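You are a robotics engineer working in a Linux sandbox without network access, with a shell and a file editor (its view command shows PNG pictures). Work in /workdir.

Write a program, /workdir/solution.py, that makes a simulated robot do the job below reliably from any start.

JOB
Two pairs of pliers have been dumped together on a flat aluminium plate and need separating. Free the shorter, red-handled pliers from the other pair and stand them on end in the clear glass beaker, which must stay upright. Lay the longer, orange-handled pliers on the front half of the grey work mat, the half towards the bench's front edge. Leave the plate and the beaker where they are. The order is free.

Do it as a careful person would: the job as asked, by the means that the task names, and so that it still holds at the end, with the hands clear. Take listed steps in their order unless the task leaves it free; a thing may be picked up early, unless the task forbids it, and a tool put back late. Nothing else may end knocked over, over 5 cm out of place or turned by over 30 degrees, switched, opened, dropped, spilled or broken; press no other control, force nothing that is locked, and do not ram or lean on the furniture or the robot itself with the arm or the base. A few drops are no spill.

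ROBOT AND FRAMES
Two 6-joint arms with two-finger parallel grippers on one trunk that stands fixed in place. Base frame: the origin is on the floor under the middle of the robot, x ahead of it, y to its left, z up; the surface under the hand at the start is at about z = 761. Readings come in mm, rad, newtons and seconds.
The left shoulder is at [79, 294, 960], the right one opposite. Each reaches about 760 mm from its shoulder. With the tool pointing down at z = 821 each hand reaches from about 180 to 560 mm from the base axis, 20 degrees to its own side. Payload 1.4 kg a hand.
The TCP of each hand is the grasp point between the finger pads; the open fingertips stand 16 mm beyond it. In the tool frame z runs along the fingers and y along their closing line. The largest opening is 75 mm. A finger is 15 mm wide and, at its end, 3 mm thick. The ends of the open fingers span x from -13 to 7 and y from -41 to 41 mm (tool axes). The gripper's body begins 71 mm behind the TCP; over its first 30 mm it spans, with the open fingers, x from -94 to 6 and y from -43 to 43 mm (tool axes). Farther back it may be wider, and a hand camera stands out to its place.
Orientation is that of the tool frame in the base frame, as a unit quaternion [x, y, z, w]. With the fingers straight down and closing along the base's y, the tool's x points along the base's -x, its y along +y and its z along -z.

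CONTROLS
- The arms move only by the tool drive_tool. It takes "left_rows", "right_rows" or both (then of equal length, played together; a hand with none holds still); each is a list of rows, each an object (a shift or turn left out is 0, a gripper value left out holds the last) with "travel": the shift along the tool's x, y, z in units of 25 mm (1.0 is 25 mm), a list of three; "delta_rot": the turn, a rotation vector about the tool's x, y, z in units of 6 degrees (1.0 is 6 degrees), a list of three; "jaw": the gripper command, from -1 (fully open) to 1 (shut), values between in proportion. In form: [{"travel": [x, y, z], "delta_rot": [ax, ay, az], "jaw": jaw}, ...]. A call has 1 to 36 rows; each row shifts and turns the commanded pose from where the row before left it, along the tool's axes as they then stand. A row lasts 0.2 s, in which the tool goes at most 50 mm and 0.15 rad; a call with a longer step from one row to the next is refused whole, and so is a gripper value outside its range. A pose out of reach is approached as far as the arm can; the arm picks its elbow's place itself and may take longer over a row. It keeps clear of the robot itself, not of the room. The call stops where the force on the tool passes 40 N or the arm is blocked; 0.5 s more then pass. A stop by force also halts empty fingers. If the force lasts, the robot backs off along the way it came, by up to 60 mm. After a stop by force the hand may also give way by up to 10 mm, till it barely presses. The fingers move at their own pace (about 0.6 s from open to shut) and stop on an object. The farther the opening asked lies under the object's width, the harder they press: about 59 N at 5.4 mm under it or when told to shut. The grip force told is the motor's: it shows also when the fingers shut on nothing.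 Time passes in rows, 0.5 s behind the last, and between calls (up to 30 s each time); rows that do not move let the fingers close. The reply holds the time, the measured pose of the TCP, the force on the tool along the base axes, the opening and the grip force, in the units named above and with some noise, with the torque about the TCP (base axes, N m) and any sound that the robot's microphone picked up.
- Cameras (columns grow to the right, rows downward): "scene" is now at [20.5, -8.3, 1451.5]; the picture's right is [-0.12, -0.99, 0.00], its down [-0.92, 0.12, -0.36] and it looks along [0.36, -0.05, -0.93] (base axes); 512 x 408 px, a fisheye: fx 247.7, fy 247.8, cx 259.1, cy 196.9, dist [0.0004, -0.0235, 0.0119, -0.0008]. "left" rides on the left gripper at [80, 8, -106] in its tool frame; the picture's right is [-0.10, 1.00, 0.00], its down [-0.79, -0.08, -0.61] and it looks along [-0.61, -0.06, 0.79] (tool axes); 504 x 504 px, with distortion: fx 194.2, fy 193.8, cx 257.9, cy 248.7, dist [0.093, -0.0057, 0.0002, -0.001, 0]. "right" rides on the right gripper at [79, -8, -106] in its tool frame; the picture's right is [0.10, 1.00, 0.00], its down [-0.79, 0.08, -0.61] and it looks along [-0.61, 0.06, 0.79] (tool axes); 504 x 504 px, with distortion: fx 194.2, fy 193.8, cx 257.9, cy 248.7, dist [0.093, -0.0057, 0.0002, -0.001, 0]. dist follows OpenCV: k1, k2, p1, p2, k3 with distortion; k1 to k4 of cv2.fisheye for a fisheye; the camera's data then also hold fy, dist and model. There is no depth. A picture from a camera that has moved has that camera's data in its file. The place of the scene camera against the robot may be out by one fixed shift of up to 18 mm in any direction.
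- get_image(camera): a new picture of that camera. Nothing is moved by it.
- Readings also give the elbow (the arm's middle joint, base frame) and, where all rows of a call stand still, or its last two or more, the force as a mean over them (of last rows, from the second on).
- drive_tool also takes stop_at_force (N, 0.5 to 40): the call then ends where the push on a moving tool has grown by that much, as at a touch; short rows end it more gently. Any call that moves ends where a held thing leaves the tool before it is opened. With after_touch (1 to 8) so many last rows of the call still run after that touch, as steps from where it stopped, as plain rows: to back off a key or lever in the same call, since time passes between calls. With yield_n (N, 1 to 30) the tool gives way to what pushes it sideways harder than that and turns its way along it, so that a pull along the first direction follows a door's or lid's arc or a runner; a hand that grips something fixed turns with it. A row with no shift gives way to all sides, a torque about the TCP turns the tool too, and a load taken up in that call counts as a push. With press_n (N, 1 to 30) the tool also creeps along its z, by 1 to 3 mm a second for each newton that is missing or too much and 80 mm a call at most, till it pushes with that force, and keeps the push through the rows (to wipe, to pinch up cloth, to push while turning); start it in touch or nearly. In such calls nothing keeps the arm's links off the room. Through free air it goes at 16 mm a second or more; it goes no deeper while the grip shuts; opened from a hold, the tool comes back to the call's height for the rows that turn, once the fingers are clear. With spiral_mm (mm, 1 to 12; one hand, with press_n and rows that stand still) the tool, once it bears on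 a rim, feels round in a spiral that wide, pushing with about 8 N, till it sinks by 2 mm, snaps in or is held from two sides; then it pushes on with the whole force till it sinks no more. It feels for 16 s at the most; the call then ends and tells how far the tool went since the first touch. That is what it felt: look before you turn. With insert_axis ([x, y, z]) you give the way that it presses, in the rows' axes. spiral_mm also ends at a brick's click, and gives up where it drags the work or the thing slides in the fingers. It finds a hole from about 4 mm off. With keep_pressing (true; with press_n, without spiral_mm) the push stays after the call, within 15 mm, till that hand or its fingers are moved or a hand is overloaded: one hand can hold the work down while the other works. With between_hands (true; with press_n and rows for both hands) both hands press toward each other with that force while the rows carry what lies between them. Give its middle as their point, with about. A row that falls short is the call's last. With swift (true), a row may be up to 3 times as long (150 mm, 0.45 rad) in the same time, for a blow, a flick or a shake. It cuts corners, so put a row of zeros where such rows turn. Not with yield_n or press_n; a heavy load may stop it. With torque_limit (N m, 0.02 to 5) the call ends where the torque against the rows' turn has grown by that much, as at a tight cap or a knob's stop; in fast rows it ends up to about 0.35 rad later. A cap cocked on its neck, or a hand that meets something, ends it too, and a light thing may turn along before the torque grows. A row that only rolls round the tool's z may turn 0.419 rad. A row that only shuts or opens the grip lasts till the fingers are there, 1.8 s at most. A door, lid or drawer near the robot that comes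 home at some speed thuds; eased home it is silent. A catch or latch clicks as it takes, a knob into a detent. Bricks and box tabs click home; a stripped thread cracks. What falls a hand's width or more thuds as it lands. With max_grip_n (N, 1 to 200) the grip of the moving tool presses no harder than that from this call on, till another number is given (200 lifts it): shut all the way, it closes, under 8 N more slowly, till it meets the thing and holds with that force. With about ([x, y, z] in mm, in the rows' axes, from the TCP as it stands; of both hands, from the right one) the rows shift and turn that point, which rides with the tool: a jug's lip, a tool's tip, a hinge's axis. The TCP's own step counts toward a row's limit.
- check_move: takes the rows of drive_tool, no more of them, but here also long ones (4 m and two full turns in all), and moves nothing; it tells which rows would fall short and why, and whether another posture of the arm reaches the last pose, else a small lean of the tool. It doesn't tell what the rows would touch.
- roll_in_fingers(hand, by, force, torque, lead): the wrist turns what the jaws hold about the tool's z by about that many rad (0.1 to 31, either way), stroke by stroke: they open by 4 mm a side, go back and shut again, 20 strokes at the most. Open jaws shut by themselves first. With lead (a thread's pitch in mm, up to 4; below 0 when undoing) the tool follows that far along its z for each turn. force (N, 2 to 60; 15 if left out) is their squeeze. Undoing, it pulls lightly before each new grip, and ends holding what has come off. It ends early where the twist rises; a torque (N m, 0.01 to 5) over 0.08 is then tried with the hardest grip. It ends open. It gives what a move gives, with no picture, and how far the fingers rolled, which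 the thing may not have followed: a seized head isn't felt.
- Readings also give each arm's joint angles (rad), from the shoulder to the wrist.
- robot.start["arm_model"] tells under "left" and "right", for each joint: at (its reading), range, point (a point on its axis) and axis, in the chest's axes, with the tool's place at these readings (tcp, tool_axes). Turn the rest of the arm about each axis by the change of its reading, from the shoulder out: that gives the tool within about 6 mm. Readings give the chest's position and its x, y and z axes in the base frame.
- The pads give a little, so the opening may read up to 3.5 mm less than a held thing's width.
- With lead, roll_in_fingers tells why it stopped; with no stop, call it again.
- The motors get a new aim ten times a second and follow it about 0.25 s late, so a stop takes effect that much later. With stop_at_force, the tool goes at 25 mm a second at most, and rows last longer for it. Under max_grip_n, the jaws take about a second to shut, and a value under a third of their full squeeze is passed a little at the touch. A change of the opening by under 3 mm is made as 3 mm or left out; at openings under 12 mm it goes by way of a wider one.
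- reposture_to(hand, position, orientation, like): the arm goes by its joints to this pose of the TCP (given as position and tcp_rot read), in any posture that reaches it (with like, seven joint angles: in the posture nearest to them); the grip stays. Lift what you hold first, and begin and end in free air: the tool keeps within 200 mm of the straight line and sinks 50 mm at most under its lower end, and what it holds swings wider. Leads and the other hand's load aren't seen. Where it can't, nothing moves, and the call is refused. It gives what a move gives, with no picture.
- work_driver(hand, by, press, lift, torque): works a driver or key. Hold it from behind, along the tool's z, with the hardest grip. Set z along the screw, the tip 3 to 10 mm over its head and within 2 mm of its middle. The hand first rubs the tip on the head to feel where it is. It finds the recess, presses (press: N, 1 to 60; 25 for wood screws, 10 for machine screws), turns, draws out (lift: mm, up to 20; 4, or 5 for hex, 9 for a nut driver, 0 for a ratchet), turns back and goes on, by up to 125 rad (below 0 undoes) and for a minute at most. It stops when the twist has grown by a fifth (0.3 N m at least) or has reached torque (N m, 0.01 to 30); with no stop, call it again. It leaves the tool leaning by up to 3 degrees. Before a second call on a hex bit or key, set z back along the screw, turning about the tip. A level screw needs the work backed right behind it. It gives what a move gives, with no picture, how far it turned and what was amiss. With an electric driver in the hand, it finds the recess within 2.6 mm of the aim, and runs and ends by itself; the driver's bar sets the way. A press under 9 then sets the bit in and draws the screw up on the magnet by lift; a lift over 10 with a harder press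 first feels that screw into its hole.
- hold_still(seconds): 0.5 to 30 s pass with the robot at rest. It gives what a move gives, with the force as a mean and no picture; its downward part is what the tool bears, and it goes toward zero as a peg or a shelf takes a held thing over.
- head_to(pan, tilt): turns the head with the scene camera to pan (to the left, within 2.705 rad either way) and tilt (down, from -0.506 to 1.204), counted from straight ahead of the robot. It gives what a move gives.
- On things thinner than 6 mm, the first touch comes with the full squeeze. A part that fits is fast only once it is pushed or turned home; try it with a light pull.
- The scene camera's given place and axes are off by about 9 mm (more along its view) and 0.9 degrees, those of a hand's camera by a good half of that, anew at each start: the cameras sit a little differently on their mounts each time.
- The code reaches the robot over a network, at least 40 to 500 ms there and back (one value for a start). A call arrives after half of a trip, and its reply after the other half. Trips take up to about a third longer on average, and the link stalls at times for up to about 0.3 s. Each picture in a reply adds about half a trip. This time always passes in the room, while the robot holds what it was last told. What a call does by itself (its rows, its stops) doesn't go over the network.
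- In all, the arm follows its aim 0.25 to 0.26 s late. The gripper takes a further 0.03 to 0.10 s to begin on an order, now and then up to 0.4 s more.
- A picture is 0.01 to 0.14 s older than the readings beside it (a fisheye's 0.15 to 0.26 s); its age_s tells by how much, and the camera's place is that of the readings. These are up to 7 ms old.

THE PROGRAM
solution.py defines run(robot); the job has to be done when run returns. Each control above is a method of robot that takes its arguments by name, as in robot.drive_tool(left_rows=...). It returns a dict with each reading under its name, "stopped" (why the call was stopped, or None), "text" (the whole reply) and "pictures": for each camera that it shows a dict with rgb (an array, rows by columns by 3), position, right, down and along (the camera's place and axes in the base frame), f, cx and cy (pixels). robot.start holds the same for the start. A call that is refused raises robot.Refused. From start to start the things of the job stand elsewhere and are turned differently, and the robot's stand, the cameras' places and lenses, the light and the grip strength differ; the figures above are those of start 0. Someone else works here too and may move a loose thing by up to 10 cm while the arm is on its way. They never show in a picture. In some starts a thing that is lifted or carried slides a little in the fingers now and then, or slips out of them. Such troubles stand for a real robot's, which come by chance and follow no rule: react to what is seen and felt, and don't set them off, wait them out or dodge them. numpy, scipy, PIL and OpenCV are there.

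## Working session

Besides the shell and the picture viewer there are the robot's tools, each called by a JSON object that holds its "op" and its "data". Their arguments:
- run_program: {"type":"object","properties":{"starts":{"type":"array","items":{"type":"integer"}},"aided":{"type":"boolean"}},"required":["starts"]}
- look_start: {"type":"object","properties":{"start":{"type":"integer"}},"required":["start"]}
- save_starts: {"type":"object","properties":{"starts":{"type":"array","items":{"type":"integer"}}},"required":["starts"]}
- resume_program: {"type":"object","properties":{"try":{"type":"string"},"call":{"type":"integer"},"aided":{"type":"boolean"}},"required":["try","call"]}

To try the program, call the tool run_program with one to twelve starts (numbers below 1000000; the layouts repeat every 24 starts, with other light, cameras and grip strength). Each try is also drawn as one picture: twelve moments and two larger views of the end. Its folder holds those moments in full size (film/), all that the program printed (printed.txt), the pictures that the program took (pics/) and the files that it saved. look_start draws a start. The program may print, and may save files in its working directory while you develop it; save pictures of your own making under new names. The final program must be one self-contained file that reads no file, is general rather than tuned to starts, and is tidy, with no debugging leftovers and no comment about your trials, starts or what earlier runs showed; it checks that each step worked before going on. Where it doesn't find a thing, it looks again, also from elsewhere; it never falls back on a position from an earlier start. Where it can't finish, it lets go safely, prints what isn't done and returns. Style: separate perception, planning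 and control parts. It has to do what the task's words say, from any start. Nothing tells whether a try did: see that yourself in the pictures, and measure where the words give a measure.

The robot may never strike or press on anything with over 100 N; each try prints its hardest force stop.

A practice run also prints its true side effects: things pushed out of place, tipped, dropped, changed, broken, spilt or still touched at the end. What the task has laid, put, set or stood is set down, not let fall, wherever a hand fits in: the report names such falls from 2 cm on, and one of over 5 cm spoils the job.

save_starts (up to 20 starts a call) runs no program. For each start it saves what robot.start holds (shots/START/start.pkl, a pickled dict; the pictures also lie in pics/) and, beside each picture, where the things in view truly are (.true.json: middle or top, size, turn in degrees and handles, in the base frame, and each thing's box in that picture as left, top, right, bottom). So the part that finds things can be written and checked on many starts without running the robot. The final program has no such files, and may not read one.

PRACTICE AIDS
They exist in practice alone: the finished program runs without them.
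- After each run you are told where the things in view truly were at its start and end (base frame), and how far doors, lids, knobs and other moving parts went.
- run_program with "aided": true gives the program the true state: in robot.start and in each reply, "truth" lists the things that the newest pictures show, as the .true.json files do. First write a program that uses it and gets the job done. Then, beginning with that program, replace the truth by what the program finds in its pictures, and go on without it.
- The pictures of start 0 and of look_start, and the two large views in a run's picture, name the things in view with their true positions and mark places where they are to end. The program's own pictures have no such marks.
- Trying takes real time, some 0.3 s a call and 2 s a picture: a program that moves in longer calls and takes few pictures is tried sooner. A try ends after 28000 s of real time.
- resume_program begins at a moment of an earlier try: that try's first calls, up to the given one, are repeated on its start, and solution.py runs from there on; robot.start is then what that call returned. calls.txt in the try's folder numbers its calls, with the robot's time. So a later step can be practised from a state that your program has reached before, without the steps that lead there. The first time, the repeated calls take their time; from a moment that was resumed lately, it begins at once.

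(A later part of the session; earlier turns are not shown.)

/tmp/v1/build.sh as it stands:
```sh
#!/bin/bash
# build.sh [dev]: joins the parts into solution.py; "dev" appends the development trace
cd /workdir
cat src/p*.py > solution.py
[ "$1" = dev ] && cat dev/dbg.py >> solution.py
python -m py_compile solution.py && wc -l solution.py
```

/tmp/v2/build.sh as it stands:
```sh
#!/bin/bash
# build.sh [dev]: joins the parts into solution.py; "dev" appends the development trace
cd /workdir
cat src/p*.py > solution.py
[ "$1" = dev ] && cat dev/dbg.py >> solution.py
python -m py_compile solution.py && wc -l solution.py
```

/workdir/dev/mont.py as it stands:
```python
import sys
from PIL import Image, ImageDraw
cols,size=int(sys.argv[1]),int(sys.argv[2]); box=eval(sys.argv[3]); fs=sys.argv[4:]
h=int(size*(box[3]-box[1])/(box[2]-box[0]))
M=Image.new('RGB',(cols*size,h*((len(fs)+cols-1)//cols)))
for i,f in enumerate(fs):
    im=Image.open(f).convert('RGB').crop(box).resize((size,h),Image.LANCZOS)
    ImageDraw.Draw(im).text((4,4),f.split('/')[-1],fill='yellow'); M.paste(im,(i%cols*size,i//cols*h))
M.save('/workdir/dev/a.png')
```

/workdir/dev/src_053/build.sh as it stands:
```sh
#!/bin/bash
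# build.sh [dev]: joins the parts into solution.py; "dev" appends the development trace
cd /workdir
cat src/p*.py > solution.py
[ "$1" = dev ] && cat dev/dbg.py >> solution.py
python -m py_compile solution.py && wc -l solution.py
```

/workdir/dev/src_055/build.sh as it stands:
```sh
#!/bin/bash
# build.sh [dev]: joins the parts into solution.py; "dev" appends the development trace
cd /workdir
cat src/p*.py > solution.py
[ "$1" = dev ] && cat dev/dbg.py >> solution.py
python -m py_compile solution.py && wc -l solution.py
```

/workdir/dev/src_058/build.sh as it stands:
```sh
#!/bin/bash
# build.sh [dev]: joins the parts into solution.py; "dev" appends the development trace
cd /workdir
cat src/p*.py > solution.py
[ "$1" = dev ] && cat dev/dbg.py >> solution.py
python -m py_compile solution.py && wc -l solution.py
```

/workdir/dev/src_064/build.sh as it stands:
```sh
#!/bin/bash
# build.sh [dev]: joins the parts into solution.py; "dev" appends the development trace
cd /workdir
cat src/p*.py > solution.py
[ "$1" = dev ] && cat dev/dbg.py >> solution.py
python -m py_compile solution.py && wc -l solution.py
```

```bash
cd /workdir; sed -n 55,100p runs/065_start143/trace.txt | cut -c1-170; python3 dev/mont.py 4 380 "(0,0,504,504)" $(ls runs/065_start143/pics/*_left.png | tail -8)
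```

```text
120.8 PICK orange ['handles', 'finish'] ('0.24', 'left', 82, 1, 35, 0.0, 75)
129.8   move to [422.2  -6.7 830.9] left [ 0.4  0.1 -1.8] 3.8deg lag [-1.  -0.5 -2.7]
129.8   #16 tie d [-2.1  1.5  0.1] offset [-0.9  3.9  2.5] twist [0.2 1.5 0.5]
129.8   #16 near 57/62 [422.8  68.1 776.6] [-90.6  -0.2   0. ] splay -0.1
137.3   move to [422.1  -6.7 808.4] left [-1.   0.4 -1.3] 4.0deg lag [-2.9 -0.2  0.3]
137.3   #17 tie d [0.5 0.3 0.6] offset [-0.4  4.2  3.1] twist [0.4 1.6 0.5]
137.3   #17 near 51/57 [422.6  68.2 776.6] [-90.4  -0.1   0. ] splay 0.0
144.7   move to [422.1  -6.7 797.2] left [1.2 0.2 0.2] 4.3deg lag [ 2.4 -1.   5.8]
144.7   #18 tie d [-0.6 -1.4  0.4] offset [-1.   2.9  3.5] twist [0.4 1.3 0.7]
144.7   #18 near 47/51 [422.8  68.  776.6] [-90.7  -0.2   0. ] splay 0.1
152.1   move to [421.9  -6.8 793.3] left [-0.3 -0.  -1. ] 3.9deg lag [-2.2 -0.8  0.5]
158.8   touch True F 3.4 tips z 768.4 lag [-1.5 -4.1 10.6]
160.5   shut 49.8 fingers 5 [-7.   1.3 -8.7]
165.0   #19 held FAILED 25/35 change [ 11.    5.1 -30.7] [ -3.9 -24.3   0.8] grip at [78.7 -0.8 10.7] splay 0.1
165.0   #19 ground 67/68
165.0   #19 tie d [-7.3 -3.3 -1.4] offset [-8.3 -0.4  2.1] twist [ 3.3 -1.1  0.9]
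165.0 LAY 0.20 (array([557.9, 235.2, 775.7]), array([-92.,   0.,  15.]))
170.2   sweep left 49.8 [508.2 196.6 856.3] lag [-8.2 -2.1 -8.3] 2.5deg
170.2   #20 held 26/30 change [  4.    5.8 -13.1] [-4.1 -9.8  0.9] grip at [77.5 -0.7 11.6] splay 0.1
170.2   #20 ground 124/152
170.2   #20 tie d [4.8 2.4 1.6] offset [-3.5  2.   3.6] twist [0.9 0.8 0.7]
174.1   move to [507.8 198.9 841.7] left [-2.2 -0.1 -2. ] 0.4deg lag [-12.4   2.5 -18.9]
174.1   #21 held 25/30 change [-0.1 -0.1  0. ] [-0.2 -0.1  0. ] grip at [77.6 -0.4 11.4] splay 0.3
174.1   #21 ground 83/93
174.1   #21 tie d [1.7 2.7 8.8] offset [-1.8  4.7 12.4] twist [-0.3  1.1 -0. ]
178.0   move to [553.2 198.7 806.6] left [ 0.8  0.8 -0.3] 0.2deg lag [-12.3   3.4 -12.2]
178.0   #22 held 23/30 change [-0.2 -0.6  0. ] [ 0.  -0.1 -0. ] grip at [77.8  0.1 11.3] splay 0.1
178.0   #22 ground 59/73
178.0   #22 tie d [ 0.1  0.5 -0.6] offset [-1.7  5.1 11.8] twist [-0.4  1.1 -0.2]
181.0   move to [553.8 198.5 800.6] left [-1.4  0.8 -0.5] 0.2deg lag [-7.8  4.5 -7.9]
186.6   touch True F 1.3 lowest z 775.9 ypr [-91.9  -0.7  15.1] lag [-9.   4.3 -1.9]
186.6   #23 held 24/30 change [-0.1 -0.6 -0. ] [ 0.5 -0.1 -0. ] grip at [78.   0.  11.2] splay -0.2
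186.6   #23 ground 54/67
186.6   #23 tie d [0.1 0.5 1.2] offset [-1.6  5.7 13. ] twist [-1.   0.1 -0.3]
192.5   move to [552.8 198.8 818.3] left [ 1.7 -2.5  1.5] 0.5deg lag [-5.2 -1.9 -8.2]
194.4   move to [507.8 198.8 853.3] left [ 4.2 -1.6  3.2] 0.8deg lag [-1.  -3.5 -5. ]
199.3   sweep left 62.0 [ 255.5  409.2 1035.7] lag [-0.8 -1.6  0.9] 0.4deg
200.7   standing 81
200.7 #24 SCENE plate [421.8  28.4] rim [ 396.7 -164.1] stands True {'orange': [558, 277, 769, -88, 0, 94]}
```

View /workdir/dev/a.png

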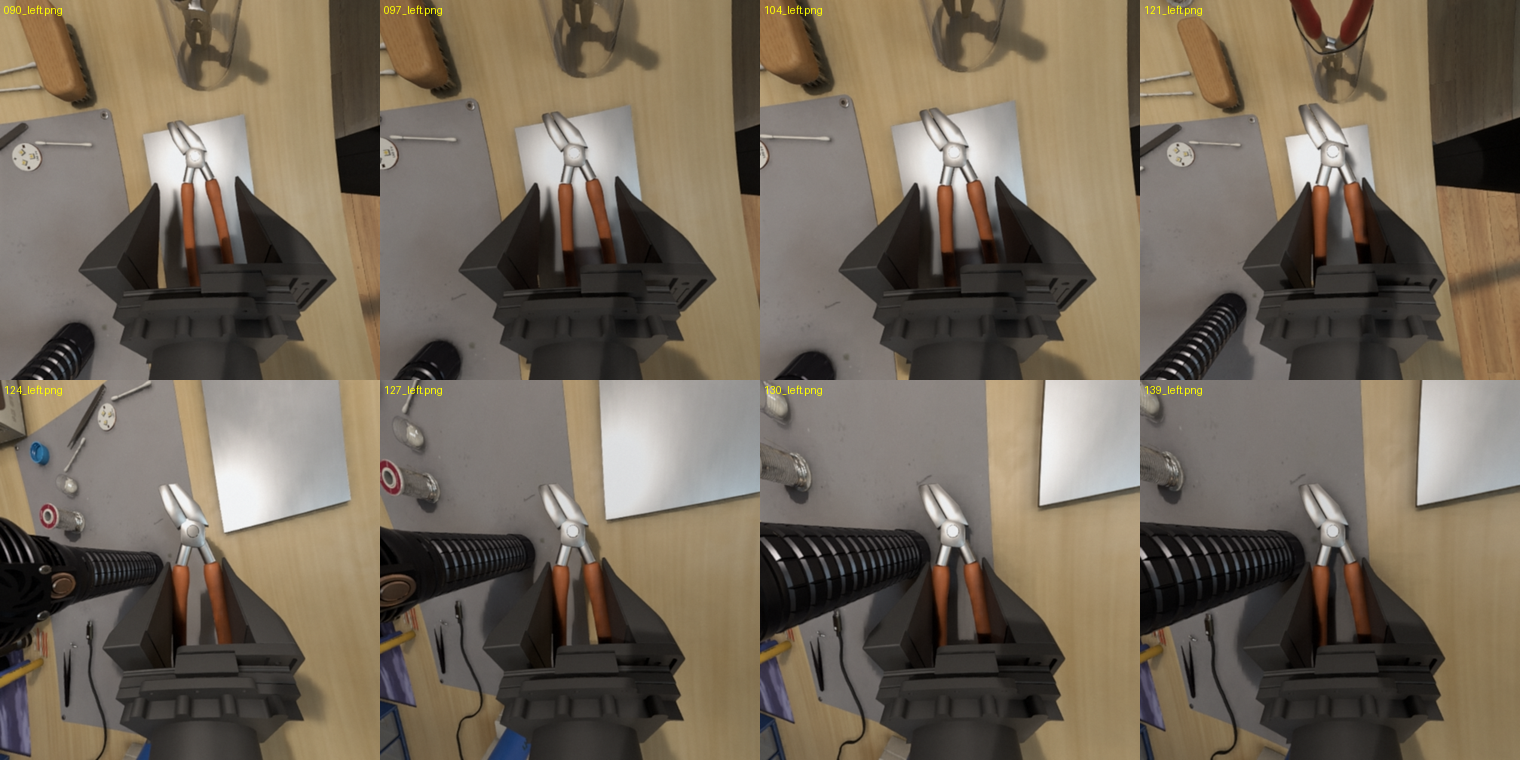

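```bash
cd /workdir; src/build.sh; awk 'length>105' src/*.py; diff dev/solution_final_4.py solution.py; cp solution.py dev/solution_final_5.py; rm -rf dev/src_066; cp -r src dev/src_066
```

```text
1925 solution.py
803c803
<     ORANGE: ((12, 2.0), (24, 2.0), (0, 0.9), (-10, 0.5), (-22, 0.3)),
---
>     ORANGE: ((12, 2.0), (24, 2.0), (0, 0.9), (-10, 0.5), (-22, 0.3), (35, 0.25)),
1153a1154,1158
>     def lookout(self, hand, tool):
>         """Where a hand first looks down on a grip; while its place is unsure, it needs more room."""
>         poses = np.array([shifted(tool, (-back, 0, HOVER)) for back in (0, 20, 40)])
>         return poses[self.rate(hand, [poses], hand_balls(), self.everything, [2, 0.8, 0.6], 0).argmax()]
> 
1643c1648
<             hand, above = grip.hand, shifted(pair.pose @ grip.pose, HOVER * UP)
---
>             hand, above = grip.hand, self.planner.lookout(grip.hand, pair.pose @ grip.pose)
```

{"op": "run_program", "data": {"starts": [154,155,156,157,158,159,160,161,162,163,164,165]}}

```text
start 154: the program ran to its end; ended at 193 s after 133 calls; force stops 0; side effects: none; picture: runs/066_start154/film.png
truly, at the start (base frame, mm): pliers middle [370.0, 85.0, 789.0], turned -91.0 degrees; beaker top [400.0, -258.0, 765.0], turned -70.0 degrees; water pump pliers middle [370.0, 79.0, 777.0], turned -90.0 degrees; grey work mat top [580.0, 215.0, 762.0], turned -90.0 degrees; lab beaker middle [399.0, -256.0, 808.0], turned -70.0 degrees; nail brush middle [510.0, -135.0, 778.0], turned -85.0 degrees; aluminium cooling plate middle [370.0, 80.0, 765.0], turned -90.0 degrees; big fan flashlight button middle [540.0, 238.0, 910.0], slid to -0.0 (shut 0.0, open 1.0); big fan flashlight middle [573.0, 228.0, 882.0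], turned 73.0 degrees; cotton swab middle [545.0, -45.0, 764.0], turned -10.0 degrees; solder spool middle [541.0, -246.0, 782.0], turned -60.0 degrees; cotton swab middle [592.0, -144.0, 763.0], turned 4.0 degrees; cotton swab middle [596.0, -122.0, 763.0], turned -3.0 degrees; led board middle [600.0, -35.0, 764.0], turned -90.0 degrees; fine tweezers arm middle [634.0, -54.0, 765.0], turned to -0.0 degrees (shut 0.0, open 2.0); fine tweezers middle [643.0, -49.0, 763.0], turned 28.0 degrees
truly, at the end (base frame, mm): pliers middle [407.0, -245.0, 849.0], turned -107.0 degrees; water pump pliers middle [522.0, 130.0, 770.0], turned 93.0 degrees; grey work mat top [580.0, 215.0, 762.0], turned -90.0 degrees; lab beaker middle [399.0, -256.0, 808.0], turned -70.0 degrees; big fan flashlight middle [573.0, 228.0, 882.0], turned 73.0 degrees; battery pack middle [570.0, 475.0, 816.0], turned 60.0 degrees; battery cell middle [532.0, 556.0, 799.0], turned -90.0 degrees; soldering iron cord middle [543.0, -450.0, 767.0]; alcohol bottle cap middle [525.0, -685.0, 894.0], turned -80.0 degrees; cell rack middle [515.0, 590.0, 776.0], turned -90.0 degrees; solder spool middle [541.0, -246.0, 782.0], turned -60.0 degrees; battery cell middle [532.0, 624.0, 799.0], turned -20.0 degrees; alcohol bottle middle [525.0, -685.0, 830.0], turned -80.0 degrees; soldering iron middle [644.0, -330.0, 807.0], turned 0.0 degrees; aluminium cooling plate middle [371.0, 80.0, 765.0], turned -90.0 degrees
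truly, parts that move: big fan flashlight button slides from 0 (shut) to 1 (open) mm: -0 at the start, -0 to -0 on the way, -0 at the end; fine tweezers arm turns from 0 (shut) to 2 (open) degrees: -0 at the start, -0 to -0 on the way, -0 at the end; big fan flashlight cooling fan turns from 0 (shut) to 360 (open) degrees: -0 at the start, -0 to -0 on the way, -0 at the end; charger lid turns from 0 (shut) to 105 (open) degrees: -0 at the start, -0 to -0 on the way, -0 at the end
Setback: the orange pliers have slipped out of the fingers.

start 155: the program ran to its end; ended at 177 s after 138 calls; force stops 0; side effects: none; picture: runs/066_start155/film.png
truly, at the start (base frame, mm): pliers middle [420.0, 135.0, 789.0], turned -91.0 degrees; beaker top [446.0, -98.0, 765.0], turned -114.0 degrees; water pump pliers middle [420.0, 129.0, 777.0], turned -90.0 degrees; grey work mat top [630.0, 265.0, 762.0], turned -90.0 degrees; aluminium cooling plate middle [420.0, 130.0, 765.0], turned -90.0 degrees; lab beaker middle [447.0, -96.0, 808.0], turned -114.0 degrees; big fan flashlight middle [623.0, 278.0, 882.0], turned 73.0 degrees; big fan flashlight tail cap middle [624.0, 278.0, 772.0], turned 73.0 degrees; cotton swab middle [595.0, 5.0, 764.0], turned -10.0 degrees; nail brush middle [560.0, -85.0, 778.0], turned -85.0 degrees; led board middle [650.0, 15.0, 764.0], turned -90.0 degrees; solder spool middle [591.0, -196.0, 782.0], turned -60.0 degrees; fine tweezers arm middle [684.0, -4.0, 765.0], turned to -0.0 degrees (shut 0.0, open 2.0); cotton swab middle [646.0, -72.0, 763.0], turned -3.0 degrees
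truly, at the end (base frame, mm): pliers middle [454.0, -87.0, 849.0], turned -99.0 degrees; beaker top [447.0, -99.0, 765.0], turned -114.0 degrees; water pump pliers middle [577.0, 368.0, 770.0], turned -92.0 degrees; grey work mat top [630.0, 265.0, 762.0], turned -90.0 degrees; big fan flashlight middle [623.0, 278.0, 882.0], turned 73.0 degrees; alcohol bottle cap middle [575.0, -635.0, 894.0], turned -80.0 degrees; aluminium cooling plate middle [421.0, 130.0, 765.0], turned -90.0 degrees; soldering iron cord middle [593.0, -400.0, 767.0]; lab beaker middle [447.0, -97.0, 808.0], turned -114.0 degrees; battery pack middle [620.0, 525.0, 816.0], turned 60.0 degrees; battery cell middle [582.0, 606.0, 799.0], turned -90.0 degrees; alcohol bottle middle [575.0, -635.0, 830.0], turned -80.0 degrees
truly, parts that move: fine tweezers arm turns from 0 (shut) to 2 (open) degrees: -0 at the start, -0 to -0 on the way, -0 at the end; big fan flashlight button slides from 0 (shut) to 1 (open) mm: -0 at the start, -0 to -0 on the way, -0 at the end; big fan flashlight cooling fan turns from 0 (shut) to 360 (open) degrees: -0 at the start, -0 to -0 on the way, -0 at the end; charger lid turns from 0 (shut) to 105 (open) degrees: -0 at the start, -0 to -0 on the way, -0 at the end; black tweezers arm turns from 0 (shut) to 4 (open) degrees: -0 at the start, -0 to -0 on the way, -0 at the end
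Setback: the red pliers have slipped out of the fingers.
Setback: the left arm was stopped: stopped in row 1 (left hand): the held thing left the tool; the commanded pose is now the measured one.

start 156: the program ran to its end; ended at 340 s after 223 calls; force stops 0; side effects: none; picture: runs/066_start156/film.png
truly, at the start (base frame, mm): pliers middle [420.0, 85.0, 789.0], turned -91.0 degrees; water pump pliers middle [420.0, 79.0, 777.0], turned -90.0 degrees; grey work mat top [630.0, 215.0, 762.0], turned -90.0 degrees; lab beaker middle [327.0, -240.0, 808.0], turned 119.0 degrees; aluminium cooling plate middle [420.0, 80.0, 765.0], turned -90.0 degrees; big fan flashlight button middle [590.0, 238.0, 910.0], slid to -0.0 (shut 0.0, open 1.0); big fan flashlight middle [623.0, 228.0, 882.0], turned 73.0 degrees; nail brush middle [560.0, -135.0, 778.0], turned -85.0 degrees; big fan flashlight tail cap middle [624.0, 228.0, 772.0], turned 73.0 degrees; solder spool middle [591.0, -246.0, 782.0], turned -60.0 degrees; cotton swab middle [595.0, -45.0, 764.0], turned -10.0 degrees; cotton swab middle [642.0, -144.0, 763.0], turned 4.0 degrees; cotton swab middle [646.0, -122.0, 763.0], turned -3.0 degrees; led board middle [650.0, -35.0, 764.0], turned -90.0 degrees; battery pack middle [620.0, 475.0, 816.0], turned 60.0 degrees; fine tweezers arm middle [684.0, -54.0, 765.0], turned to -0.0 degrees (shut 0.0, open 2.0)
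truly, at the end (base frame, mm): pliers middle [340.0, -235.0, 850.0], turned -137.0 degrees; water pump pliers middle [571.0, 309.0, 770.0], turned -91.0 degrees; grey work mat top [630.0, 215.0, 762.0], turned -90.0 degrees; lab beaker middle [327.0, -240.0, 808.0], turned 120.0 degrees; big fan flashlight middle [623.0, 228.0, 882.0], turned 73.0 degrees; battery cell middle [582.0, 556.0, 799.0], turned -90.0 degrees; battery pack middle [620.0, 475.0, 816.0], turned 60.0 degrees; soldering iron cord middle [593.0, -450.0, 767.0]; cell rack middle [565.0, 590.0, 776.0], turned -90.0 degrees; alcohol bottle cap middle [575.0, -685.0, 894.0], turned -80.0 degrees; solder spool middle [591.0, -246.0, 782.0], turned -60.0 degrees
truly, parts that move: big fan flashlight button slides from 0 (shut) to 1 (open) mm: -0 at the start, -0 to -0 on the way, -0 at the end; fine tweezers arm turns from 0 (shut) to 2 (open) degrees: -0 at the start, -0 to -0 on the way, -0 at the end; big fan flashlight cooling fan turns from 0 (shut) to 360 (open) degrees: -0 at the start, -0 to -0 on the way, -0 at the end; black tweezers arm turns from 0 (shut) to 4 (open) degrees: -0 at the start, -0 to -0 on the way, -0 at the end
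Setback: the red pliers have slipped out of the fingers.
Setback: the orange pliers have slipped out of the fingers.

start 157: the program ran to its end; ended at 194 s after 116 calls; force stops 0; side effects: none; picture: runs/066_start157/film.png
truly, at the start (base frame, mm): pliers middle [370.0, 85.0, 789.0], turned -91.0 degrees; beaker top [358.0, -253.0, 765.0], turned 32.0 degrees; water pump pliers middle [370.0, 79.0, 777.0], turned -90.0 degrees; grey work mat top [580.0, 215.0, 762.0], turned -90.0 degrees; aluminium cooling plate middle [370.0, 80.0, 765.0], turned -90.0 degrees; lab beaker middle [356.0, -254.0, 808.0], turned 32.0 degrees; big fan flashlight middle [573.0, 228.0, 882.0], turned 73.0 degrees; nail brush middle [510.0, -135.0, 778.0], turned -85.0 degrees; big fan flashlight tail cap middle [574.0, 228.0, 772.0], turned 73.0 degrees; cotton swab middle [545.0, -45.0, 764.0], turned -10.0 degrees; led board middle [600.0, -35.0, 764.0], turned -90.0 degrees; solder spool middle [541.0, -246.0, 782.0], turned -60.0 degrees; fine tweezers arm middle [634.0, -54.0, 765.0], turned to -0.0 degrees (shut 0.0, open 2.0); cotton swab middle [592.0, -144.0, 763.0], turned 4.0 degrees; cotton swab middle [596.0, -122.0, 763.0], turned -3.0 degrees; cotton swab middle [688.0, -5.0, 764.0], turned -151.0 degrees
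truly, at the end (base frame, mm): pliers middle [364.0, -250.0, 851.0], turned -177.0 degrees; water pump pliers middle [514.0, 185.0, 770.0], turned 93.0 degrees; grey work mat top [580.0, 215.0, 762.0], turned -90.0 degrees; lab beaker middle [356.0, -254.0, 808.0], turned 32.0 degrees; big fan flashlight middle [573.0, 228.0, 882.0], turned 73.0 degrees; battery pack middle [570.0, 475.0, 816.0], turned 60.0 degrees; battery cell middle [532.0, 556.0, 799.0], turned -90.0 degrees; soldering iron cord middle [543.0, -450.0, 767.0]; alcohol bottle cap middle [525.0, -685.0, 894.0], turned -80.0 degrees; cell rack middle [515.0, 590.0, 776.0], turned -90.0 degrees; solder spool middle [541.0, -246.0, 782.0], turned -60.0 degrees; battery cell middle [532.0, 624.0, 799.0], turned -20.0 degrees; aluminium cooling plate middle [370.0, 80.0, 765.0], turned -90.0 degrees; alcohol bottle middle [525.0, -685.0, 830.0], turned -80.0 degrees; soldering iron middle [644.0, -330.0, 807.0], turned 0.0 degrees; big fan flashlight tail cap middle [574.0, 228.0, 772.0], turned 73.0 degrees
truly, parts that move: fine tweezers arm turns from 0 (shut) to 2 (open) degrees: -0 at the start, -0 to -0 on the way, -0 at the end; big fan flashlight button slides from 0 (shut) to 1 (open) mm: -0 at the start, -0 to -0 on the way, -0 at the end; big fan flashlight cooling fan turns from 0 (shut) to 360 (open) degrees: -0 at the start, -0 to -0 on the way, -0 at the end; charger lid turns from 0 (shut) to 105 (open) degrees: -0 at the start, -0 to -0 on the way, -0 at the end

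start 158: the program ran to its end; ended at 150 s after 96 calls; force stops 0; side effects: none; picture: runs/066_start158/film.png
truly, at the start (base frame, mm): pliers middle [320.0, 85.0, 789.0], turned -91.0 degrees; beaker top [348.0, -168.0, 765.0], turned -152.0 degrees; water pump pliers middle [320.0, 79.0, 777.0], turned -90.0 degrees; grey work mat top [530.0, 215.0, 762.0], turned -90.0 degrees; lab beaker middle [350.0, -167.0, 808.0], turned -152.0 degrees; big fan flashlight button middle [490.0, 238.0, 910.0], slid to -0.0 (shut 0.0, open 1.0); nail brush middle [460.0, -135.0, 778.0], turned -85.0 degrees; big fan flashlight middle [523.0, 228.0, 882.0], turned 73.0 degrees; aluminium cooling plate middle [320.0, 80.0, 765.0], turned -90.0 degrees; cotton swab middle [495.0, -45.0, 764.0], turned -10.0 degrees; solder spool middle [491.0, -246.0, 782.0], turned -60.0 degrees; cotton swab middle [546.0, -122.0, 763.0], turned -3.0 degrees; cotton swab middle [542.0, -144.0, 763.0], turned 4.0 degrees; led board middle [550.0, -35.0, 764.0], turned -90.0 degrees; fine tweezers arm middle [584.0, -54.0, 765.0], turned to -0.0 degrees (shut 0.0, open 2.0); fine tweezers middle [593.0, -49.0, 763.0], turned 28.0 degrees
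truly, at the end (base frame, mm): pliers middle [358.0, -173.0, 851.0], turned -164.0 degrees; beaker top [348.0, -168.0, 765.0], turned -152.0 degrees; water pump pliers middle [469.0, 190.0, 770.0], turned 93.0 degrees; grey work mat top [530.0, 215.0, 762.0], turned -90.0 degrees; big fan flashlight middle [523.0, 228.0, 882.0], turned 73.0 degrees; battery pack middle [520.0, 475.0, 816.0], turned 60.0 degrees; lab beaker middle [350.0, -167.0, 808.0], turned -152.0 degrees; battery cell middle [482.0, 556.0, 799.0], turned -90.0 degrees; soldering iron cord middle [493.0, -450.0, 767.0]; alcohol bottle cap middle [475.0, -685.0, 894.0], turned -80.0 degrees; cell rack middle [465.0, 590.0, 776.0], turned -90.0 degrees; solder spool middle [491.0, -246.0, 782.0], turned -60.0 degrees; battery cell middle [482.0, 624.0, 799.0], turned -20.0 degrees; soldering iron middle [594.0, -330.0, 807.0], turned 0.0 degrees; alcohol bottle middle [475.0, -685.0, 830.0], turned -80.0 degrees; solder station heat dial middle [579.0, -511.0, 795.0], turned to -120.0 degrees (shut -120.0, open 120.0)
truly, parts that move: big fan flashlight button slides from 0 (shut) to 1 (open) mm: -0 at the start, -0 to -0 on the way, -0 at the end; fine tweezers arm turns from 0 (shut) to 2 (open) degrees: -0 at the start, -0 to -0 on the way, -0 at the end; solder station heat dial turns from -120 (shut) to 120 (open) degrees: -120 at the start, -120 to -120 on the way, -120 at the end; charger go key slides from 0 (shut) to 2 (open) mm: -0 at the start, -0 to -0 on the way, -0 at the end; big fan flashlight cooling fan turns from 0 (shut) to 360 (open) degrees: -0 at the start, -0 to -0 on the way, -0 at the end

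start 159: the program ran to its end; ended at 172 s after 125 calls; force stops 0; side effects: none; picture: runs/066_start159/film.png
truly, at the start (base frame, mm): pliers middle [370.0, 35.0, 789.0], turned -91.0 degrees; beaker top [353.0, -290.0, 765.0], turned -176.0 degrees; water pump pliers middle [370.0, 29.0, 777.0], turned -90.0 degrees; grey work mat top [580.0, 165.0, 762.0], turned -90.0 degrees; lab beaker middle [355.0, -290.0, 808.0], turned -176.0 degrees; aluminium cooling plate middle [370.0, 30.0, 765.0], turned -90.0 degrees; nail brush middle [510.0, -185.0, 778.0], turned -85.0 degrees; solder spool middle [541.0, -296.0, 782.0], turned -60.0 degrees; big fan flashlight middle [573.0, 178.0, 882.0], turned 73.0 degrees; cotton swab middle [545.0, -95.0, 764.0], turned -10.0 degrees; cotton swab middle [592.0, -194.0, 763.0], turned 4.0 degrees; cotton swab middle [596.0, -172.0, 763.0], turned -3.0 degrees; big fan flashlight tail cap middle [574.0, 178.0, 772.0], turned 73.0 degrees; soldering iron middle [644.0, -380.0, 807.0], turned 0.0 degrees; led board middle [600.0, -85.0, 764.0], turned -90.0 degrees; led board middle [640.0, -270.0, 762.0], turned -10.0 degrees
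truly, at the end (base frame, mm): pliers middle [365.0, -280.0, 851.0], turned -95.0 degrees; water pump pliers middle [522.0, 236.0, 770.0], turned -91.0 degrees; grey work mat top [580.0, 165.0, 762.0], turned -90.0 degrees; lab beaker middle [355.0, -290.0, 808.0], turned -176.0 degrees; battery cell middle [532.0, 506.0, 799.0], turned -90.0 degrees; battery pack middle [570.0, 425.0, 816.0], turned 60.0 degrees; cell rack middle [515.0, 540.0, 776.0], turned -90.0 degrees; solder spool middle [541.0, -296.0, 782.0], turned -60.0 degrees; battery cell middle [532.0, 574.0, 799.0], turned -20.0 degrees; soldering iron cord middle [543.0, -500.0, 767.0]; big fan flashlight middle [573.0, 178.0, 882.0], turned 73.0 degrees; nail brush middle [510.0, -185.0, 778.0], turned -85.0 degrees; soldering iron middle [644.0, -380.0, 807.0], turned 0.0 degrees; charger lid middle [638.0, 580.0, 871.0], turned to -0.0 degrees (shut 0.0, open 105.0)
truly, parts that move: fine tweezers arm turns from 0 (shut) to 2 (open) degrees: -0 at the start, -0 to -0 on the way, -0 at the end; big fan flashlight button slides from 0 (shut) to 1 (open) mm: -0 at the start, -0 to -0 on the way, -0 at the end; big fan flashlight cooling fan turns from 0 (shut) to 360 (open) degrees: -0 at the start, -0 to -0 on the way, -0 at the end; charger lid turns from 0 (shut) to 105 (open) degrees: -0 at the start, -0 to -0 on the way, -0 at the end; black tweezers arm turns from 0 (shut) to 4 (open) degrees: -0 at the start, -0 to -0 on the way, -0 at the end
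Setback: the orange pliers are not where they were.

start 160: the program ran to its end; ended at 373 s after 269 calls; force stops 0; side effects: none; picture: runs/066_start160/film.png
truly, at the start (base frame, mm): pliers middle [420.0, 35.0, 789.0], turned -91.0 degrees; beaker top [444.0, -166.0, 765.0], turned -94.0 degrees; water pump pliers middle [420.0, 29.0, 777.0], turned -90.0 degrees; grey work mat top [630.0, 165.0, 762.0], turned -90.0 degrees; lab beaker middle [444.0, -164.0, 808.0], turned -94.0 degrees; aluminium cooling plate middle [420.0, 30.0, 765.0], turned -90.0 degrees; nail brush middle [560.0, -185.0, 778.0], turned -85.0 degrees; big fan flashlight button middle [590.0, 188.0, 910.0], slid to -0.0 (shut 0.0, open 1.0); solder spool middle [591.0, -296.0, 782.0], turned -60.0 degrees; cotton swab middle [595.0, -95.0, 764.0], turned -10.0 degrees; big fan flashlight middle [623.0, 178.0, 882.0], turned 73.0 degrees; cotton swab middle [642.0, -194.0, 763.0], turned 4.0 degrees; cotton swab middle [646.0, -172.0, 763.0], turned -3.0 degrees; led board middle [650.0, -85.0, 764.0], turned -90.0 degrees; big fan flashlight tail cap middle [624.0, 178.0, 772.0], turned 73.0 degrees; fine tweezers arm middle [684.0, -104.0, 765.0], turned to -0.0 degrees (shut 0.0, open 2.0)
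truly, at the end (base frame, mm): pliers middle [458.0, -163.0, 850.0], turned -125.0 degrees; beaker top [444.0, -166.0, 765.0], turned -94.0 degrees; water pump pliers middle [573.0, 289.0, 770.0], turned -93.0 degrees; grey work mat top [630.0, 165.0, 762.0], turned -90.0 degrees; lab beaker middle [444.0, -164.0, 808.0], turned -94.0 degrees; battery cell middle [582.0, 506.0, 799.0], turned -90.0 degrees; cell rack middle [565.0, 540.0, 776.0], turned -90.0 degrees; battery pack middle [620.0, 425.0, 816.0], turned 60.0 degrees; big fan flashlight button middle [590.0, 188.0, 910.0], slid to -0.0 (shut 0.0, open 1.0); battery cell middle [582.0, 574.0, 799.0], turned -20.0 degrees; solder spool middle [591.0, -296.0, 782.0], turned -60.0 degrees; soldering iron cord middle [593.0, -500.0, 767.0]; big fan flashlight middle [623.0, 178.0, 882.0], turned 73.0 degrees
truly, parts that move: big fan flashlight button slides from 0 (shut) to 1 (open) mm: -0 at the start, -0 to -0 on the way, -0 at the end; fine tweezers arm turns from 0 (shut) to 2 (open) degrees: -0 at the start, -0 to -0 on the way, -0 at the end; big fan flashlight cooling fan turns from 0 (shut) to 360 (open) degrees: -0 at the start, -0 to -0 on the way, -0 at the end; charger lid turns from 0 (shut) to 105 (open) degrees: -0 at the start, -0 to -0 on the way, -0 at the end
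Setback: the fingers did not shut on the red pliers alone.
Setback: the red pliers have slipped out of the fingers.

start 161: the program ran to its end; ended at 804 s after 376 calls; force stops 0; side effects: beaker tipped; beaker was pushed out of place; picture: runs/066_start161/film.png
truly, at the start (base frame, mm): pliers middle [370.0, 135.0, 789.0], turned -91.0 degrees; beaker top [349.0, -267.0, 765.0], turned -26.0 degrees; water pump pliers middle [370.0, 129.0, 777.0], turned -90.0 degrees; grey work mat top [580.0, 265.0, 762.0], turned -90.0 degrees; lab beaker middle [347.0, -266.0, 808.0], turned -26.0 degrees; aluminium cooling plate middle [370.0, 130.0, 765.0], turned -90.0 degrees; nail brush middle [510.0, -85.0, 778.0], turned -85.0 degrees; solder spool middle [541.0, -196.0, 782.0], turned -60.0 degrees; cotton swab middle [545.0, 5.0, 764.0], turned -10.0 degrees; big fan flashlight middle [573.0, 278.0, 882.0], turned 73.0 degrees; cotton swab middle [592.0, -94.0, 763.0], turned 4.0 degrees; cotton swab middle [596.0, -72.0, 763.0], turned -3.0 degrees; led board middle [600.0, 15.0, 764.0], turned -90.0 degrees; soldering iron middle [644.0, -280.0, 807.0], turned 0.0 degrees; led board middle [640.0, -170.0, 762.0], turned -10.0 degrees; fine tweezers arm middle [634.0, -4.0, 765.0], turned to -0.0 degrees (shut 0.0, open 2.0)
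truly, at the end (base frame, mm): beaker top [441.0, -272.0, 795.0], turned -71.0 degrees; water pump pliers middle [524.0, 207.0, 770.0], turned 94.0 degrees; grey work mat top [580.0, 265.0, 762.0], turned -90.0 degrees; lab beaker middle [400.0, -285.0, 794.0], turned -71.0 degrees; big fan flashlight middle [573.0, 278.0, 882.0], turned 73.0 degrees; alcohol bottle cap middle [525.0, -635.0, 894.0], turned -80.0 degrees; soldering iron cord middle [543.0, -400.0, 767.0]; battery pack middle [570.0, 525.0, 816.0], turned 60.0 degrees; battery cell middle [532.0, 606.0, 799.0], turned -90.0 degrees; alcohol bottle middle [525.0, -635.0, 830.0], turned -80.0 degrees; aluminium cooling plate middle [370.0, 130.0, 765.0], turned -90.0 degrees; cell rack middle [515.0, 640.0, 776.0], turned -90.0 degrees; solder spool middle [541.0, -196.0, 782.0], turned -60.0 degrees; battery cell middle [532.0, 674.0, 799.0], turned -20.0 degrees; big fan flashlight tail cap middle [574.0, 278.0, 772.0], turned 73.0 degrees; solder station heat dial middle [629.0, -461.0, 795.0], turned to -120.0 degrees (shut -120.0, open 120.0)
truly, parts that move: fine tweezers arm turns from 0 (shut) to 2 (open) degrees: -0 at the start, -0 to -0 on the way, -0 at the end; solder station heat dial turns from -120 (shut) to 120 (open) degrees: -120 at the start, -120 to -120 on the way, -120 at the end; big fan flashlight button slides from 0 (shut) to 1 (open) mm: -0 at the start, -0 to -0 on the way, -0 at the end; big fan flashlight cooling fan turns from 0 (shut) to 360 (open) degrees: -0 at the start, -0 to -0 on the way, -0 at the end
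Setback: the red pliers have come loose in the fingers.
Setback: the red pliers have slipped out of the fingers.
Setback: the beaker is not to be seen.
Setback: the beaker is not to be seen.
Setback: the beaker is not to be seen.
Setback: the beaker is not to be seen.
Setback: the beaker is not to be seen.
Setback: the beaker is not to be seen.
Setback: the beaker is not to be seen.
Setback: the beaker is not to be seen.
Setback: the beaker is not to be seen.
Setback: the fingers do not get round the red pliers.
Setback: the red pliers have slipped out of the fingers.
Setback: the beaker is not to be seen.
Setback: the beaker is not to be seen.
Setback: the beaker is not to be seen.
Setback: the beaker is not to be seen.
Setback: the beaker is not to be seen.
Setback: the beaker is not to be seen.
Setback: the beaker is not to be seen.
Setback: the beaker is not to be seen.
Setback: the beaker is not to be seen.
Setback: the beaker is not to be seen.
Setback: the red pliers have slipped out of the fingers.
Setback: the red pliers are not to be seen.
Not done: the red pliers do not stand in the beaker.

start 162: the program ran to its end; ended at 225 s after 158 calls; force stops 0; side effects: none; picture: runs/066_start162/film.png
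truly, at the start (base frame, mm): pliers middle [370.0, 85.0, 789.0], turned -91.0 degrees; beaker top [338.0, -186.0, 765.0], turned 27.0 degrees; water pump pliers middle [370.0, 79.0, 777.0], turned -90.0 degrees; grey work mat top [580.0, 215.0, 762.0], turned -90.0 degrees; lab beaker middle [336.0, -187.0, 808.0], turned 27.0 degrees; aluminium cooling plate middle [370.0, 80.0, 765.0], turned -90.0 degrees; nail brush middle [510.0, -135.0, 778.0], turned -85.0 degrees; big fan flashlight button middle [540.0, 238.0, 910.0], slid to -0.0 (shut 0.0, open 1.0); big fan flashlight middle [573.0, 228.0, 882.0], turned 73.0 degrees; cotton swab middle [545.0, -45.0, 764.0], turned -10.0 degrees; solder spool middle [541.0, -246.0, 782.0], turned -60.0 degrees; cotton swab middle [592.0, -144.0, 763.0], turned 4.0 degrees; cotton swab middle [596.0, -122.0, 763.0], turned -3.0 degrees; big fan flashlight tail cap middle [574.0, 228.0, 772.0], turned 73.0 degrees; led board middle [600.0, -35.0, 764.0], turned -90.0 degrees; fine tweezers arm middle [634.0, -54.0, 765.0], turned to -0.0 degrees (shut 0.0, open 2.0)
truly, at the end (base frame, mm): pliers middle [351.0, -179.0, 850.0], turned -136.0 degrees; beaker top [338.0, -186.0, 765.0], turned 27.0 degrees; water pump pliers middle [523.0, 163.0, 770.0], turned 92.0 degrees; grey work mat top [580.0, 215.0, 762.0], turned -90.0 degrees; lab beaker middle [337.0, -187.0, 808.0], turned 27.0 degrees; big fan flashlight middle [573.0, 228.0, 882.0], turned 73.0 degrees; battery pack middle [570.0, 475.0, 816.0], turned 60.0 degrees; battery cell middle [532.0, 556.0, 799.0], turned -90.0 degrees; soldering iron cord middle [543.0, -450.0, 767.0]; cell rack middle [515.0, 590.0, 776.0], turned -90.0 degrees; solder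 spool middle [541.0, -246.0, 782.0], turned -60.0 degrees; battery cell middle [532.0, 624.0, 799.0], turned -20.0 degrees; soldering iron middle [644.0, -330.0, 807.0], turned 0.0 degrees; alcohol bottle middle [525.0, -685.0, 830.0], turned -80.0 degrees; aluminium cooling plate middle [370.0, 80.0, 765.0], turned -90.0 degrees
truly, parts that move: big fan flashlight button slides from 0 (shut) to 1 (open) mm: -0 at the start, -0 to -0 on the way, -0 at the end; fine tweezers arm turns from 0 (shut) to 2 (open) degrees: -0 at the start, -0 to -0 on the way, -0 at the end; big fan flashlight cooling fan turns from 0 (shut) to 360 (open) degrees: -0 at the start, -0 to -0 on the way, -0 at the end
Setback: the orange pliers are not where they were.

start 163: the program ran to its end; ended at 154 s after 107 calls; force stops 0; side effects: none; picture: runs/066_start163/film.png
truly, at the start (base frame, mm): pliers middle [320.0, 135.0, 789.0], turned -91.0 degrees; beaker top [291.0, -134.0, 765.0], turned 101.0 degrees; water pump pliers middle [320.0, 129.0, 777.0], turned -90.0 degrees; grey work mat top [530.0, 265.0, 762.0], turned -90.0 degrees; lab beaker middle [291.0, -136.0, 808.0], turned 101.0 degrees; big fan flashlight button middle [490.0, 288.0, 910.0], slid to -0.0 (shut 0.0, open 1.0); big fan flashlight middle [523.0, 278.0, 882.0], turned 73.0 degrees; aluminium cooling plate middle [320.0, 130.0, 765.0], turned -90.0 degrees; nail brush middle [460.0, -85.0, 778.0], turned -85.0 degrees; big fan flashlight tail cap middle [524.0, 278.0, 772.0], turned 73.0 degrees; solder spool middle [491.0, -196.0, 782.0], turned -60.0 degrees; cotton swab middle [495.0, 5.0, 764.0], turned -10.0 degrees; cotton swab middle [542.0, -94.0, 763.0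], turned 4.0 degrees; cotton swab middle [546.0, -72.0, 763.0], turned -3.0 degrees; led board middle [550.0, 15.0, 764.0], turned -90.0 degrees; fine tweezers arm middle [584.0, -4.0, 765.0], turned to -0.0 degrees (shut 0.0, open 2.0)
truly, at the end (base frame, mm): pliers middle [303.0, -129.0, 848.0], turned -138.0 degrees; beaker top [291.0, -134.0, 765.0], turned 101.0 degrees; water pump pliers middle [467.0, 341.0, 770.0], turned -92.0 degrees; grey work mat top [530.0, 265.0, 762.0], turned -90.0 degrees; big fan flashlight middle [523.0, 278.0, 882.0], turned 73.0 degrees; alcohol bottle cap middle [475.0, -635.0, 894.0], turned -80.0 degrees; lab beaker middle [291.0, -136.0, 808.0], turned 101.0 degrees; soldering iron cord middle [493.0, -400.0, 767.0]; battery pack middle [520.0, 525.0, 816.0], turned 60.0 degrees; battery cell middle [482.0, 606.0, 799.0], turned -90.0 degrees; alcohol bottle middle [475.0, -635.0, 830.0], turned -80.0 degrees; aluminium cooling plate middle [321.0, 130.0, 765.0], turned -90.0 degrees; big fan flashlight tail cap middle [524.0, 278.0, 772.0], turned 73.0 degrees; solder spool middle [491.0, -196.0, 782.0], turned -60.0 degrees; cell rack middle [465.0, 640.0, 776.0], turned -90.0 degrees; soldering iron middle [594.0, -280.0, 807.0], turned 0.0 degrees
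truly, parts that move: big fan flashlight button slides from 0 (shut) to 1 (open) mm: -0 at the start, -0 to -0 on the way, -0 at the end; fine tweezers arm turns from 0 (shut) to 2 (open) degrees: -0 at the start, -0 to -0 on the way, -0 at the end; big fan flashlight cooling fan turns from 0 (shut) to 360 (open) degrees: -0 at the start, -0 to -0 on the way, -0 at the end

start 164: the program ran to its end; ended at 233 s after 166 calls; force stops 0; side effects: none; picture: runs/066_start164/film.png
truly, at the start (base frame, mm): pliers middle [370.0, 35.0, 789.0], turned -91.0 degrees; beaker top [289.0, -189.0, 765.0], turned 118.0 degrees; water pump pliers middle [370.0, 29.0, 777.0], turned -90.0 degrees; grey work mat top [580.0, 165.0, 762.0], turned -90.0 degrees; lab beaker middle [290.0, -191.0, 808.0], turned 118.0 degrees; aluminium cooling plate middle [370.0, 30.0, 765.0], turned -90.0 degrees; nail brush middle [510.0, -185.0, 778.0], turned -85.0 degrees; big fan flashlight button middle [540.0, 188.0, 910.0], slid to -0.0 (shut 0.0, open 1.0); big fan flashlight middle [573.0, 178.0, 882.0], turned 73.0 degrees; solder spool middle [541.0, -296.0, 782.0], turned -60.0 degrees; cotton swab middle [545.0, -95.0, 764.0], turned -10.0 degrees; cotton swab middle [592.0, -194.0, 763.0], turned 4.0 degrees; cotton swab middle [596.0, -172.0, 763.0], turned -3.0 degrees; big fan flashlight tail cap middle [574.0, 178.0, 772.0], turned 73.0 degrees; led board middle [600.0, -85.0, 764.0], turned -90.0 degrees; fine tweezers arm middle [634.0, -104.0, 765.0], turned to -0.0 degrees (shut 0.0, open 2.0)
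truly, at the end (base frame, mm): pliers middle [304.0, -188.0, 851.0], turned -130.0 degrees; beaker top [289.0, -189.0, 765.0], turned 118.0 degrees; water pump pliers middle [513.0, 205.0, 770.0], turned -92.0 degrees; grey work mat top [580.0, 165.0, 762.0], turned -90.0 degrees; lab beaker middle [290.0, -191.0, 808.0], turned 118.0 degrees; battery cell middle [532.0, 506.0, 799.0], turned -90.0 degrees; battery pack middle [570.0, 425.0, 816.0], turned 60.0 degrees; cell rack middle [515.0, 540.0, 776.0], turned -90.0 degrees; battery cell middle [532.0, 574.0, 799.0], turned -20.0 degrees; solder spool middle [541.0, -296.0, 782.0], turned -60.0 degrees; soldering iron cord middle [543.0, -500.0, 767.0]; big fan flashlight middle [573.0, 178.0, 882.0], turned 73.0 degrees; nail brush middle [510.0, -185.0, 778.0], turned -85.0 degrees; soldering iron middle [644.0, -380.0, 807.0], turned 0.0 degrees; alcohol bottle cap middle [525.0, -735.0, 894.0], turned -80.0 degrees; charger lid middle [638.0, 580.0, 871.0], turned to -0.0 degrees (shut 0.0, open 105.0)
truly, parts that move: big fan flashlight button slides from 0 (shut) to 1 (open) mm: -0 at the start, -0 to -0 on the way, -0 at the end; fine tweezers arm turns from 0 (shut) to 2 (open) degrees: -0 at the start, -0 to -0 on the way, -0 at the end; charger go key slides from 0 (shut) to 2 (open) mm: -0 at the start, -0 to -0 on the way, -0 at the end; big fan flashlight cooling fan turns from 0 (shut) to 360 (open) degrees: -0 at the start, -0 to -0 on the way, -0 at the end; charger lid turns from 0 (shut) to 105 (open) degrees: -0 at the start, -0 to -0 on the way, -0 at the end
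Setback: the orange pliers are not where they were.

start 165: the program ran to its end; ended at 496 s after 290 calls; force stops 0; side effects: pump pliers was dropped, not set down; water pump pliers was let fall 6 cm into its place; picture: runs/066_start165/film.png
truly, at the start (base frame, mm): pliers middle [370.0, 85.0, 789.0], turned -91.0 degrees; beaker top [407.0, -186.0, 765.0], turned 86.0 degrees; water pump pliers middle [370.0, 79.0, 777.0], turned -90.0 degrees; grey work mat top [580.0, 215.0, 762.0], turned -90.0 degrees; lab beaker middle [407.0, -188.0, 808.0], turned 86.0 degrees; aluminium cooling plate middle [370.0, 80.0, 765.0], turned -90.0 degrees; big fan flashlight button middle [540.0, 238.0, 910.0], slid to -0.0 (shut 0.0, open 1.0); nail brush middle [510.0, -135.0, 778.0], turned -85.0 degrees; big fan flashlight middle [573.0, 228.0, 882.0], turned 73.0 degrees; cotton swab middle [545.0, -45.0, 764.0], turned -10.0 degrees; solder spool middle [541.0, -246.0, 782.0], turned -60.0 degrees; big fan flashlight tail cap middle [574.0, 228.0, 772.0], turned 73.0 degrees; cotton swab middle [592.0, -144.0, 763.0], turned 4.0 degrees; cotton swab middle [596.0, -122.0, 763.0], turned -3.0 degrees; led board middle [600.0, -35.0, 764.0], turned -90.0 degrees; fine tweezers arm middle [634.0, -54.0, 765.0], turned to -0.0 degrees (shut 0.0, open 2.0)
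truly, at the end (base frame, mm): pliers middle [422.0, -189.0, 851.0], turned 149.0 degrees; beaker top [407.0, -186.0, 765.0], turned 86.0 degrees; water pump pliers middle [455.0, 149.0, 774.0], turned 122.0 degrees; grey work mat top [580.0, 215.0, 762.0], turned -90.0 degrees; lab beaker middle [407.0, -188.0, 808.0], turned 86.0 degrees; big fan flashlight middle [573.0, 228.0, 882.0], turned 73.0 degrees; battery pack middle [570.0, 475.0, 816.0], turned 60.0 degrees; battery cell middle [532.0, 556.0, 799.0], turned -90.0 degrees; soldering iron cord middle [543.0, -450.0, 767.0]; cell rack middle [515.0, 590.0, 776.0], turned -90.0 degrees; solder spool middle [541.0, -246.0, 782.0], turned -60.0 degrees; battery cell middle [532.0, 624.0, 799.0], turned -20.0 degrees; aluminium cooling plate middle [370.0, 80.0, 765.0], turned -90.0 degrees; soldering iron middle [644.0, -330.0, 807.0], turned 0.0 degrees; alcohol bottle middle [525.0, -685.0, 830.0], turned -80.0 degrees; big fan flashlight tail cap middle [574.0, 228.0, 772.0], turned 73.0 degrees
truly, parts that move: big fan flashlight button slides from 0 (shut) to 1 (open) mm: -0 at the start, -0 to -0 on the way, -0 at the end; fine tweezers arm turns from 0 (shut) to 2 (open) degrees: -0 at the start, -0 to -0 on the way, -0 at the end; big fan flashlight cooling fan turns from 0 (shut) to 360 (open) degrees: -0 at the start, -0 to -0 on the way, -0 at the end
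Setback: the red pliers have come loose in the fingers.
Setback: the orange pliers have slipped out of the fingers.
Setback: the fingers do not get round the orange pliers.
Setback: the fingers do not get round the orange pliers.
Setback: the fingers do not get round the orange pliers.
Setback: the fingers do not get round the orange pliers.
Setback: no hand has a useful grip on the orange pliers.
Setback: no hand has a useful grip on the orange pliers.
Setback: no hand has a useful grip on the orange pliers.
Setback: no hand has a useful grip on the orange pliers.
Setback: no hand has a useful grip on the orange pliers.
Setback: no hand has a useful grip on the orange pliers.
Setback: no hand has a useful grip on the orange pliers.
Setback: no hand has a useful grip on the orange pliers.
Setback: no hand has a useful grip on the orange pliers.
Setback: no hand has a useful grip on the orange pliers.
Setback: no hand has a useful grip on the orange pliers.
Setback: no hand has a useful grip on the orange pliers.
Setback: no hand has a useful grip on the orange pliers.
Setback: no hand has a useful grip on the orange pliers.
Setback: no hand has a useful grip on the orange pliers.
Setback: no hand has a useful grip on the orange pliers.
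Setback: no hand has a useful grip on the orange pliers.
Setback: no hand has a useful grip on the orange pliers.
Setback: no hand has a useful grip on the orange pliers.
Setback: no hand has a useful grip on the orange pliers.
Not done: the orange pliers do not lie on the mat's front half.
```

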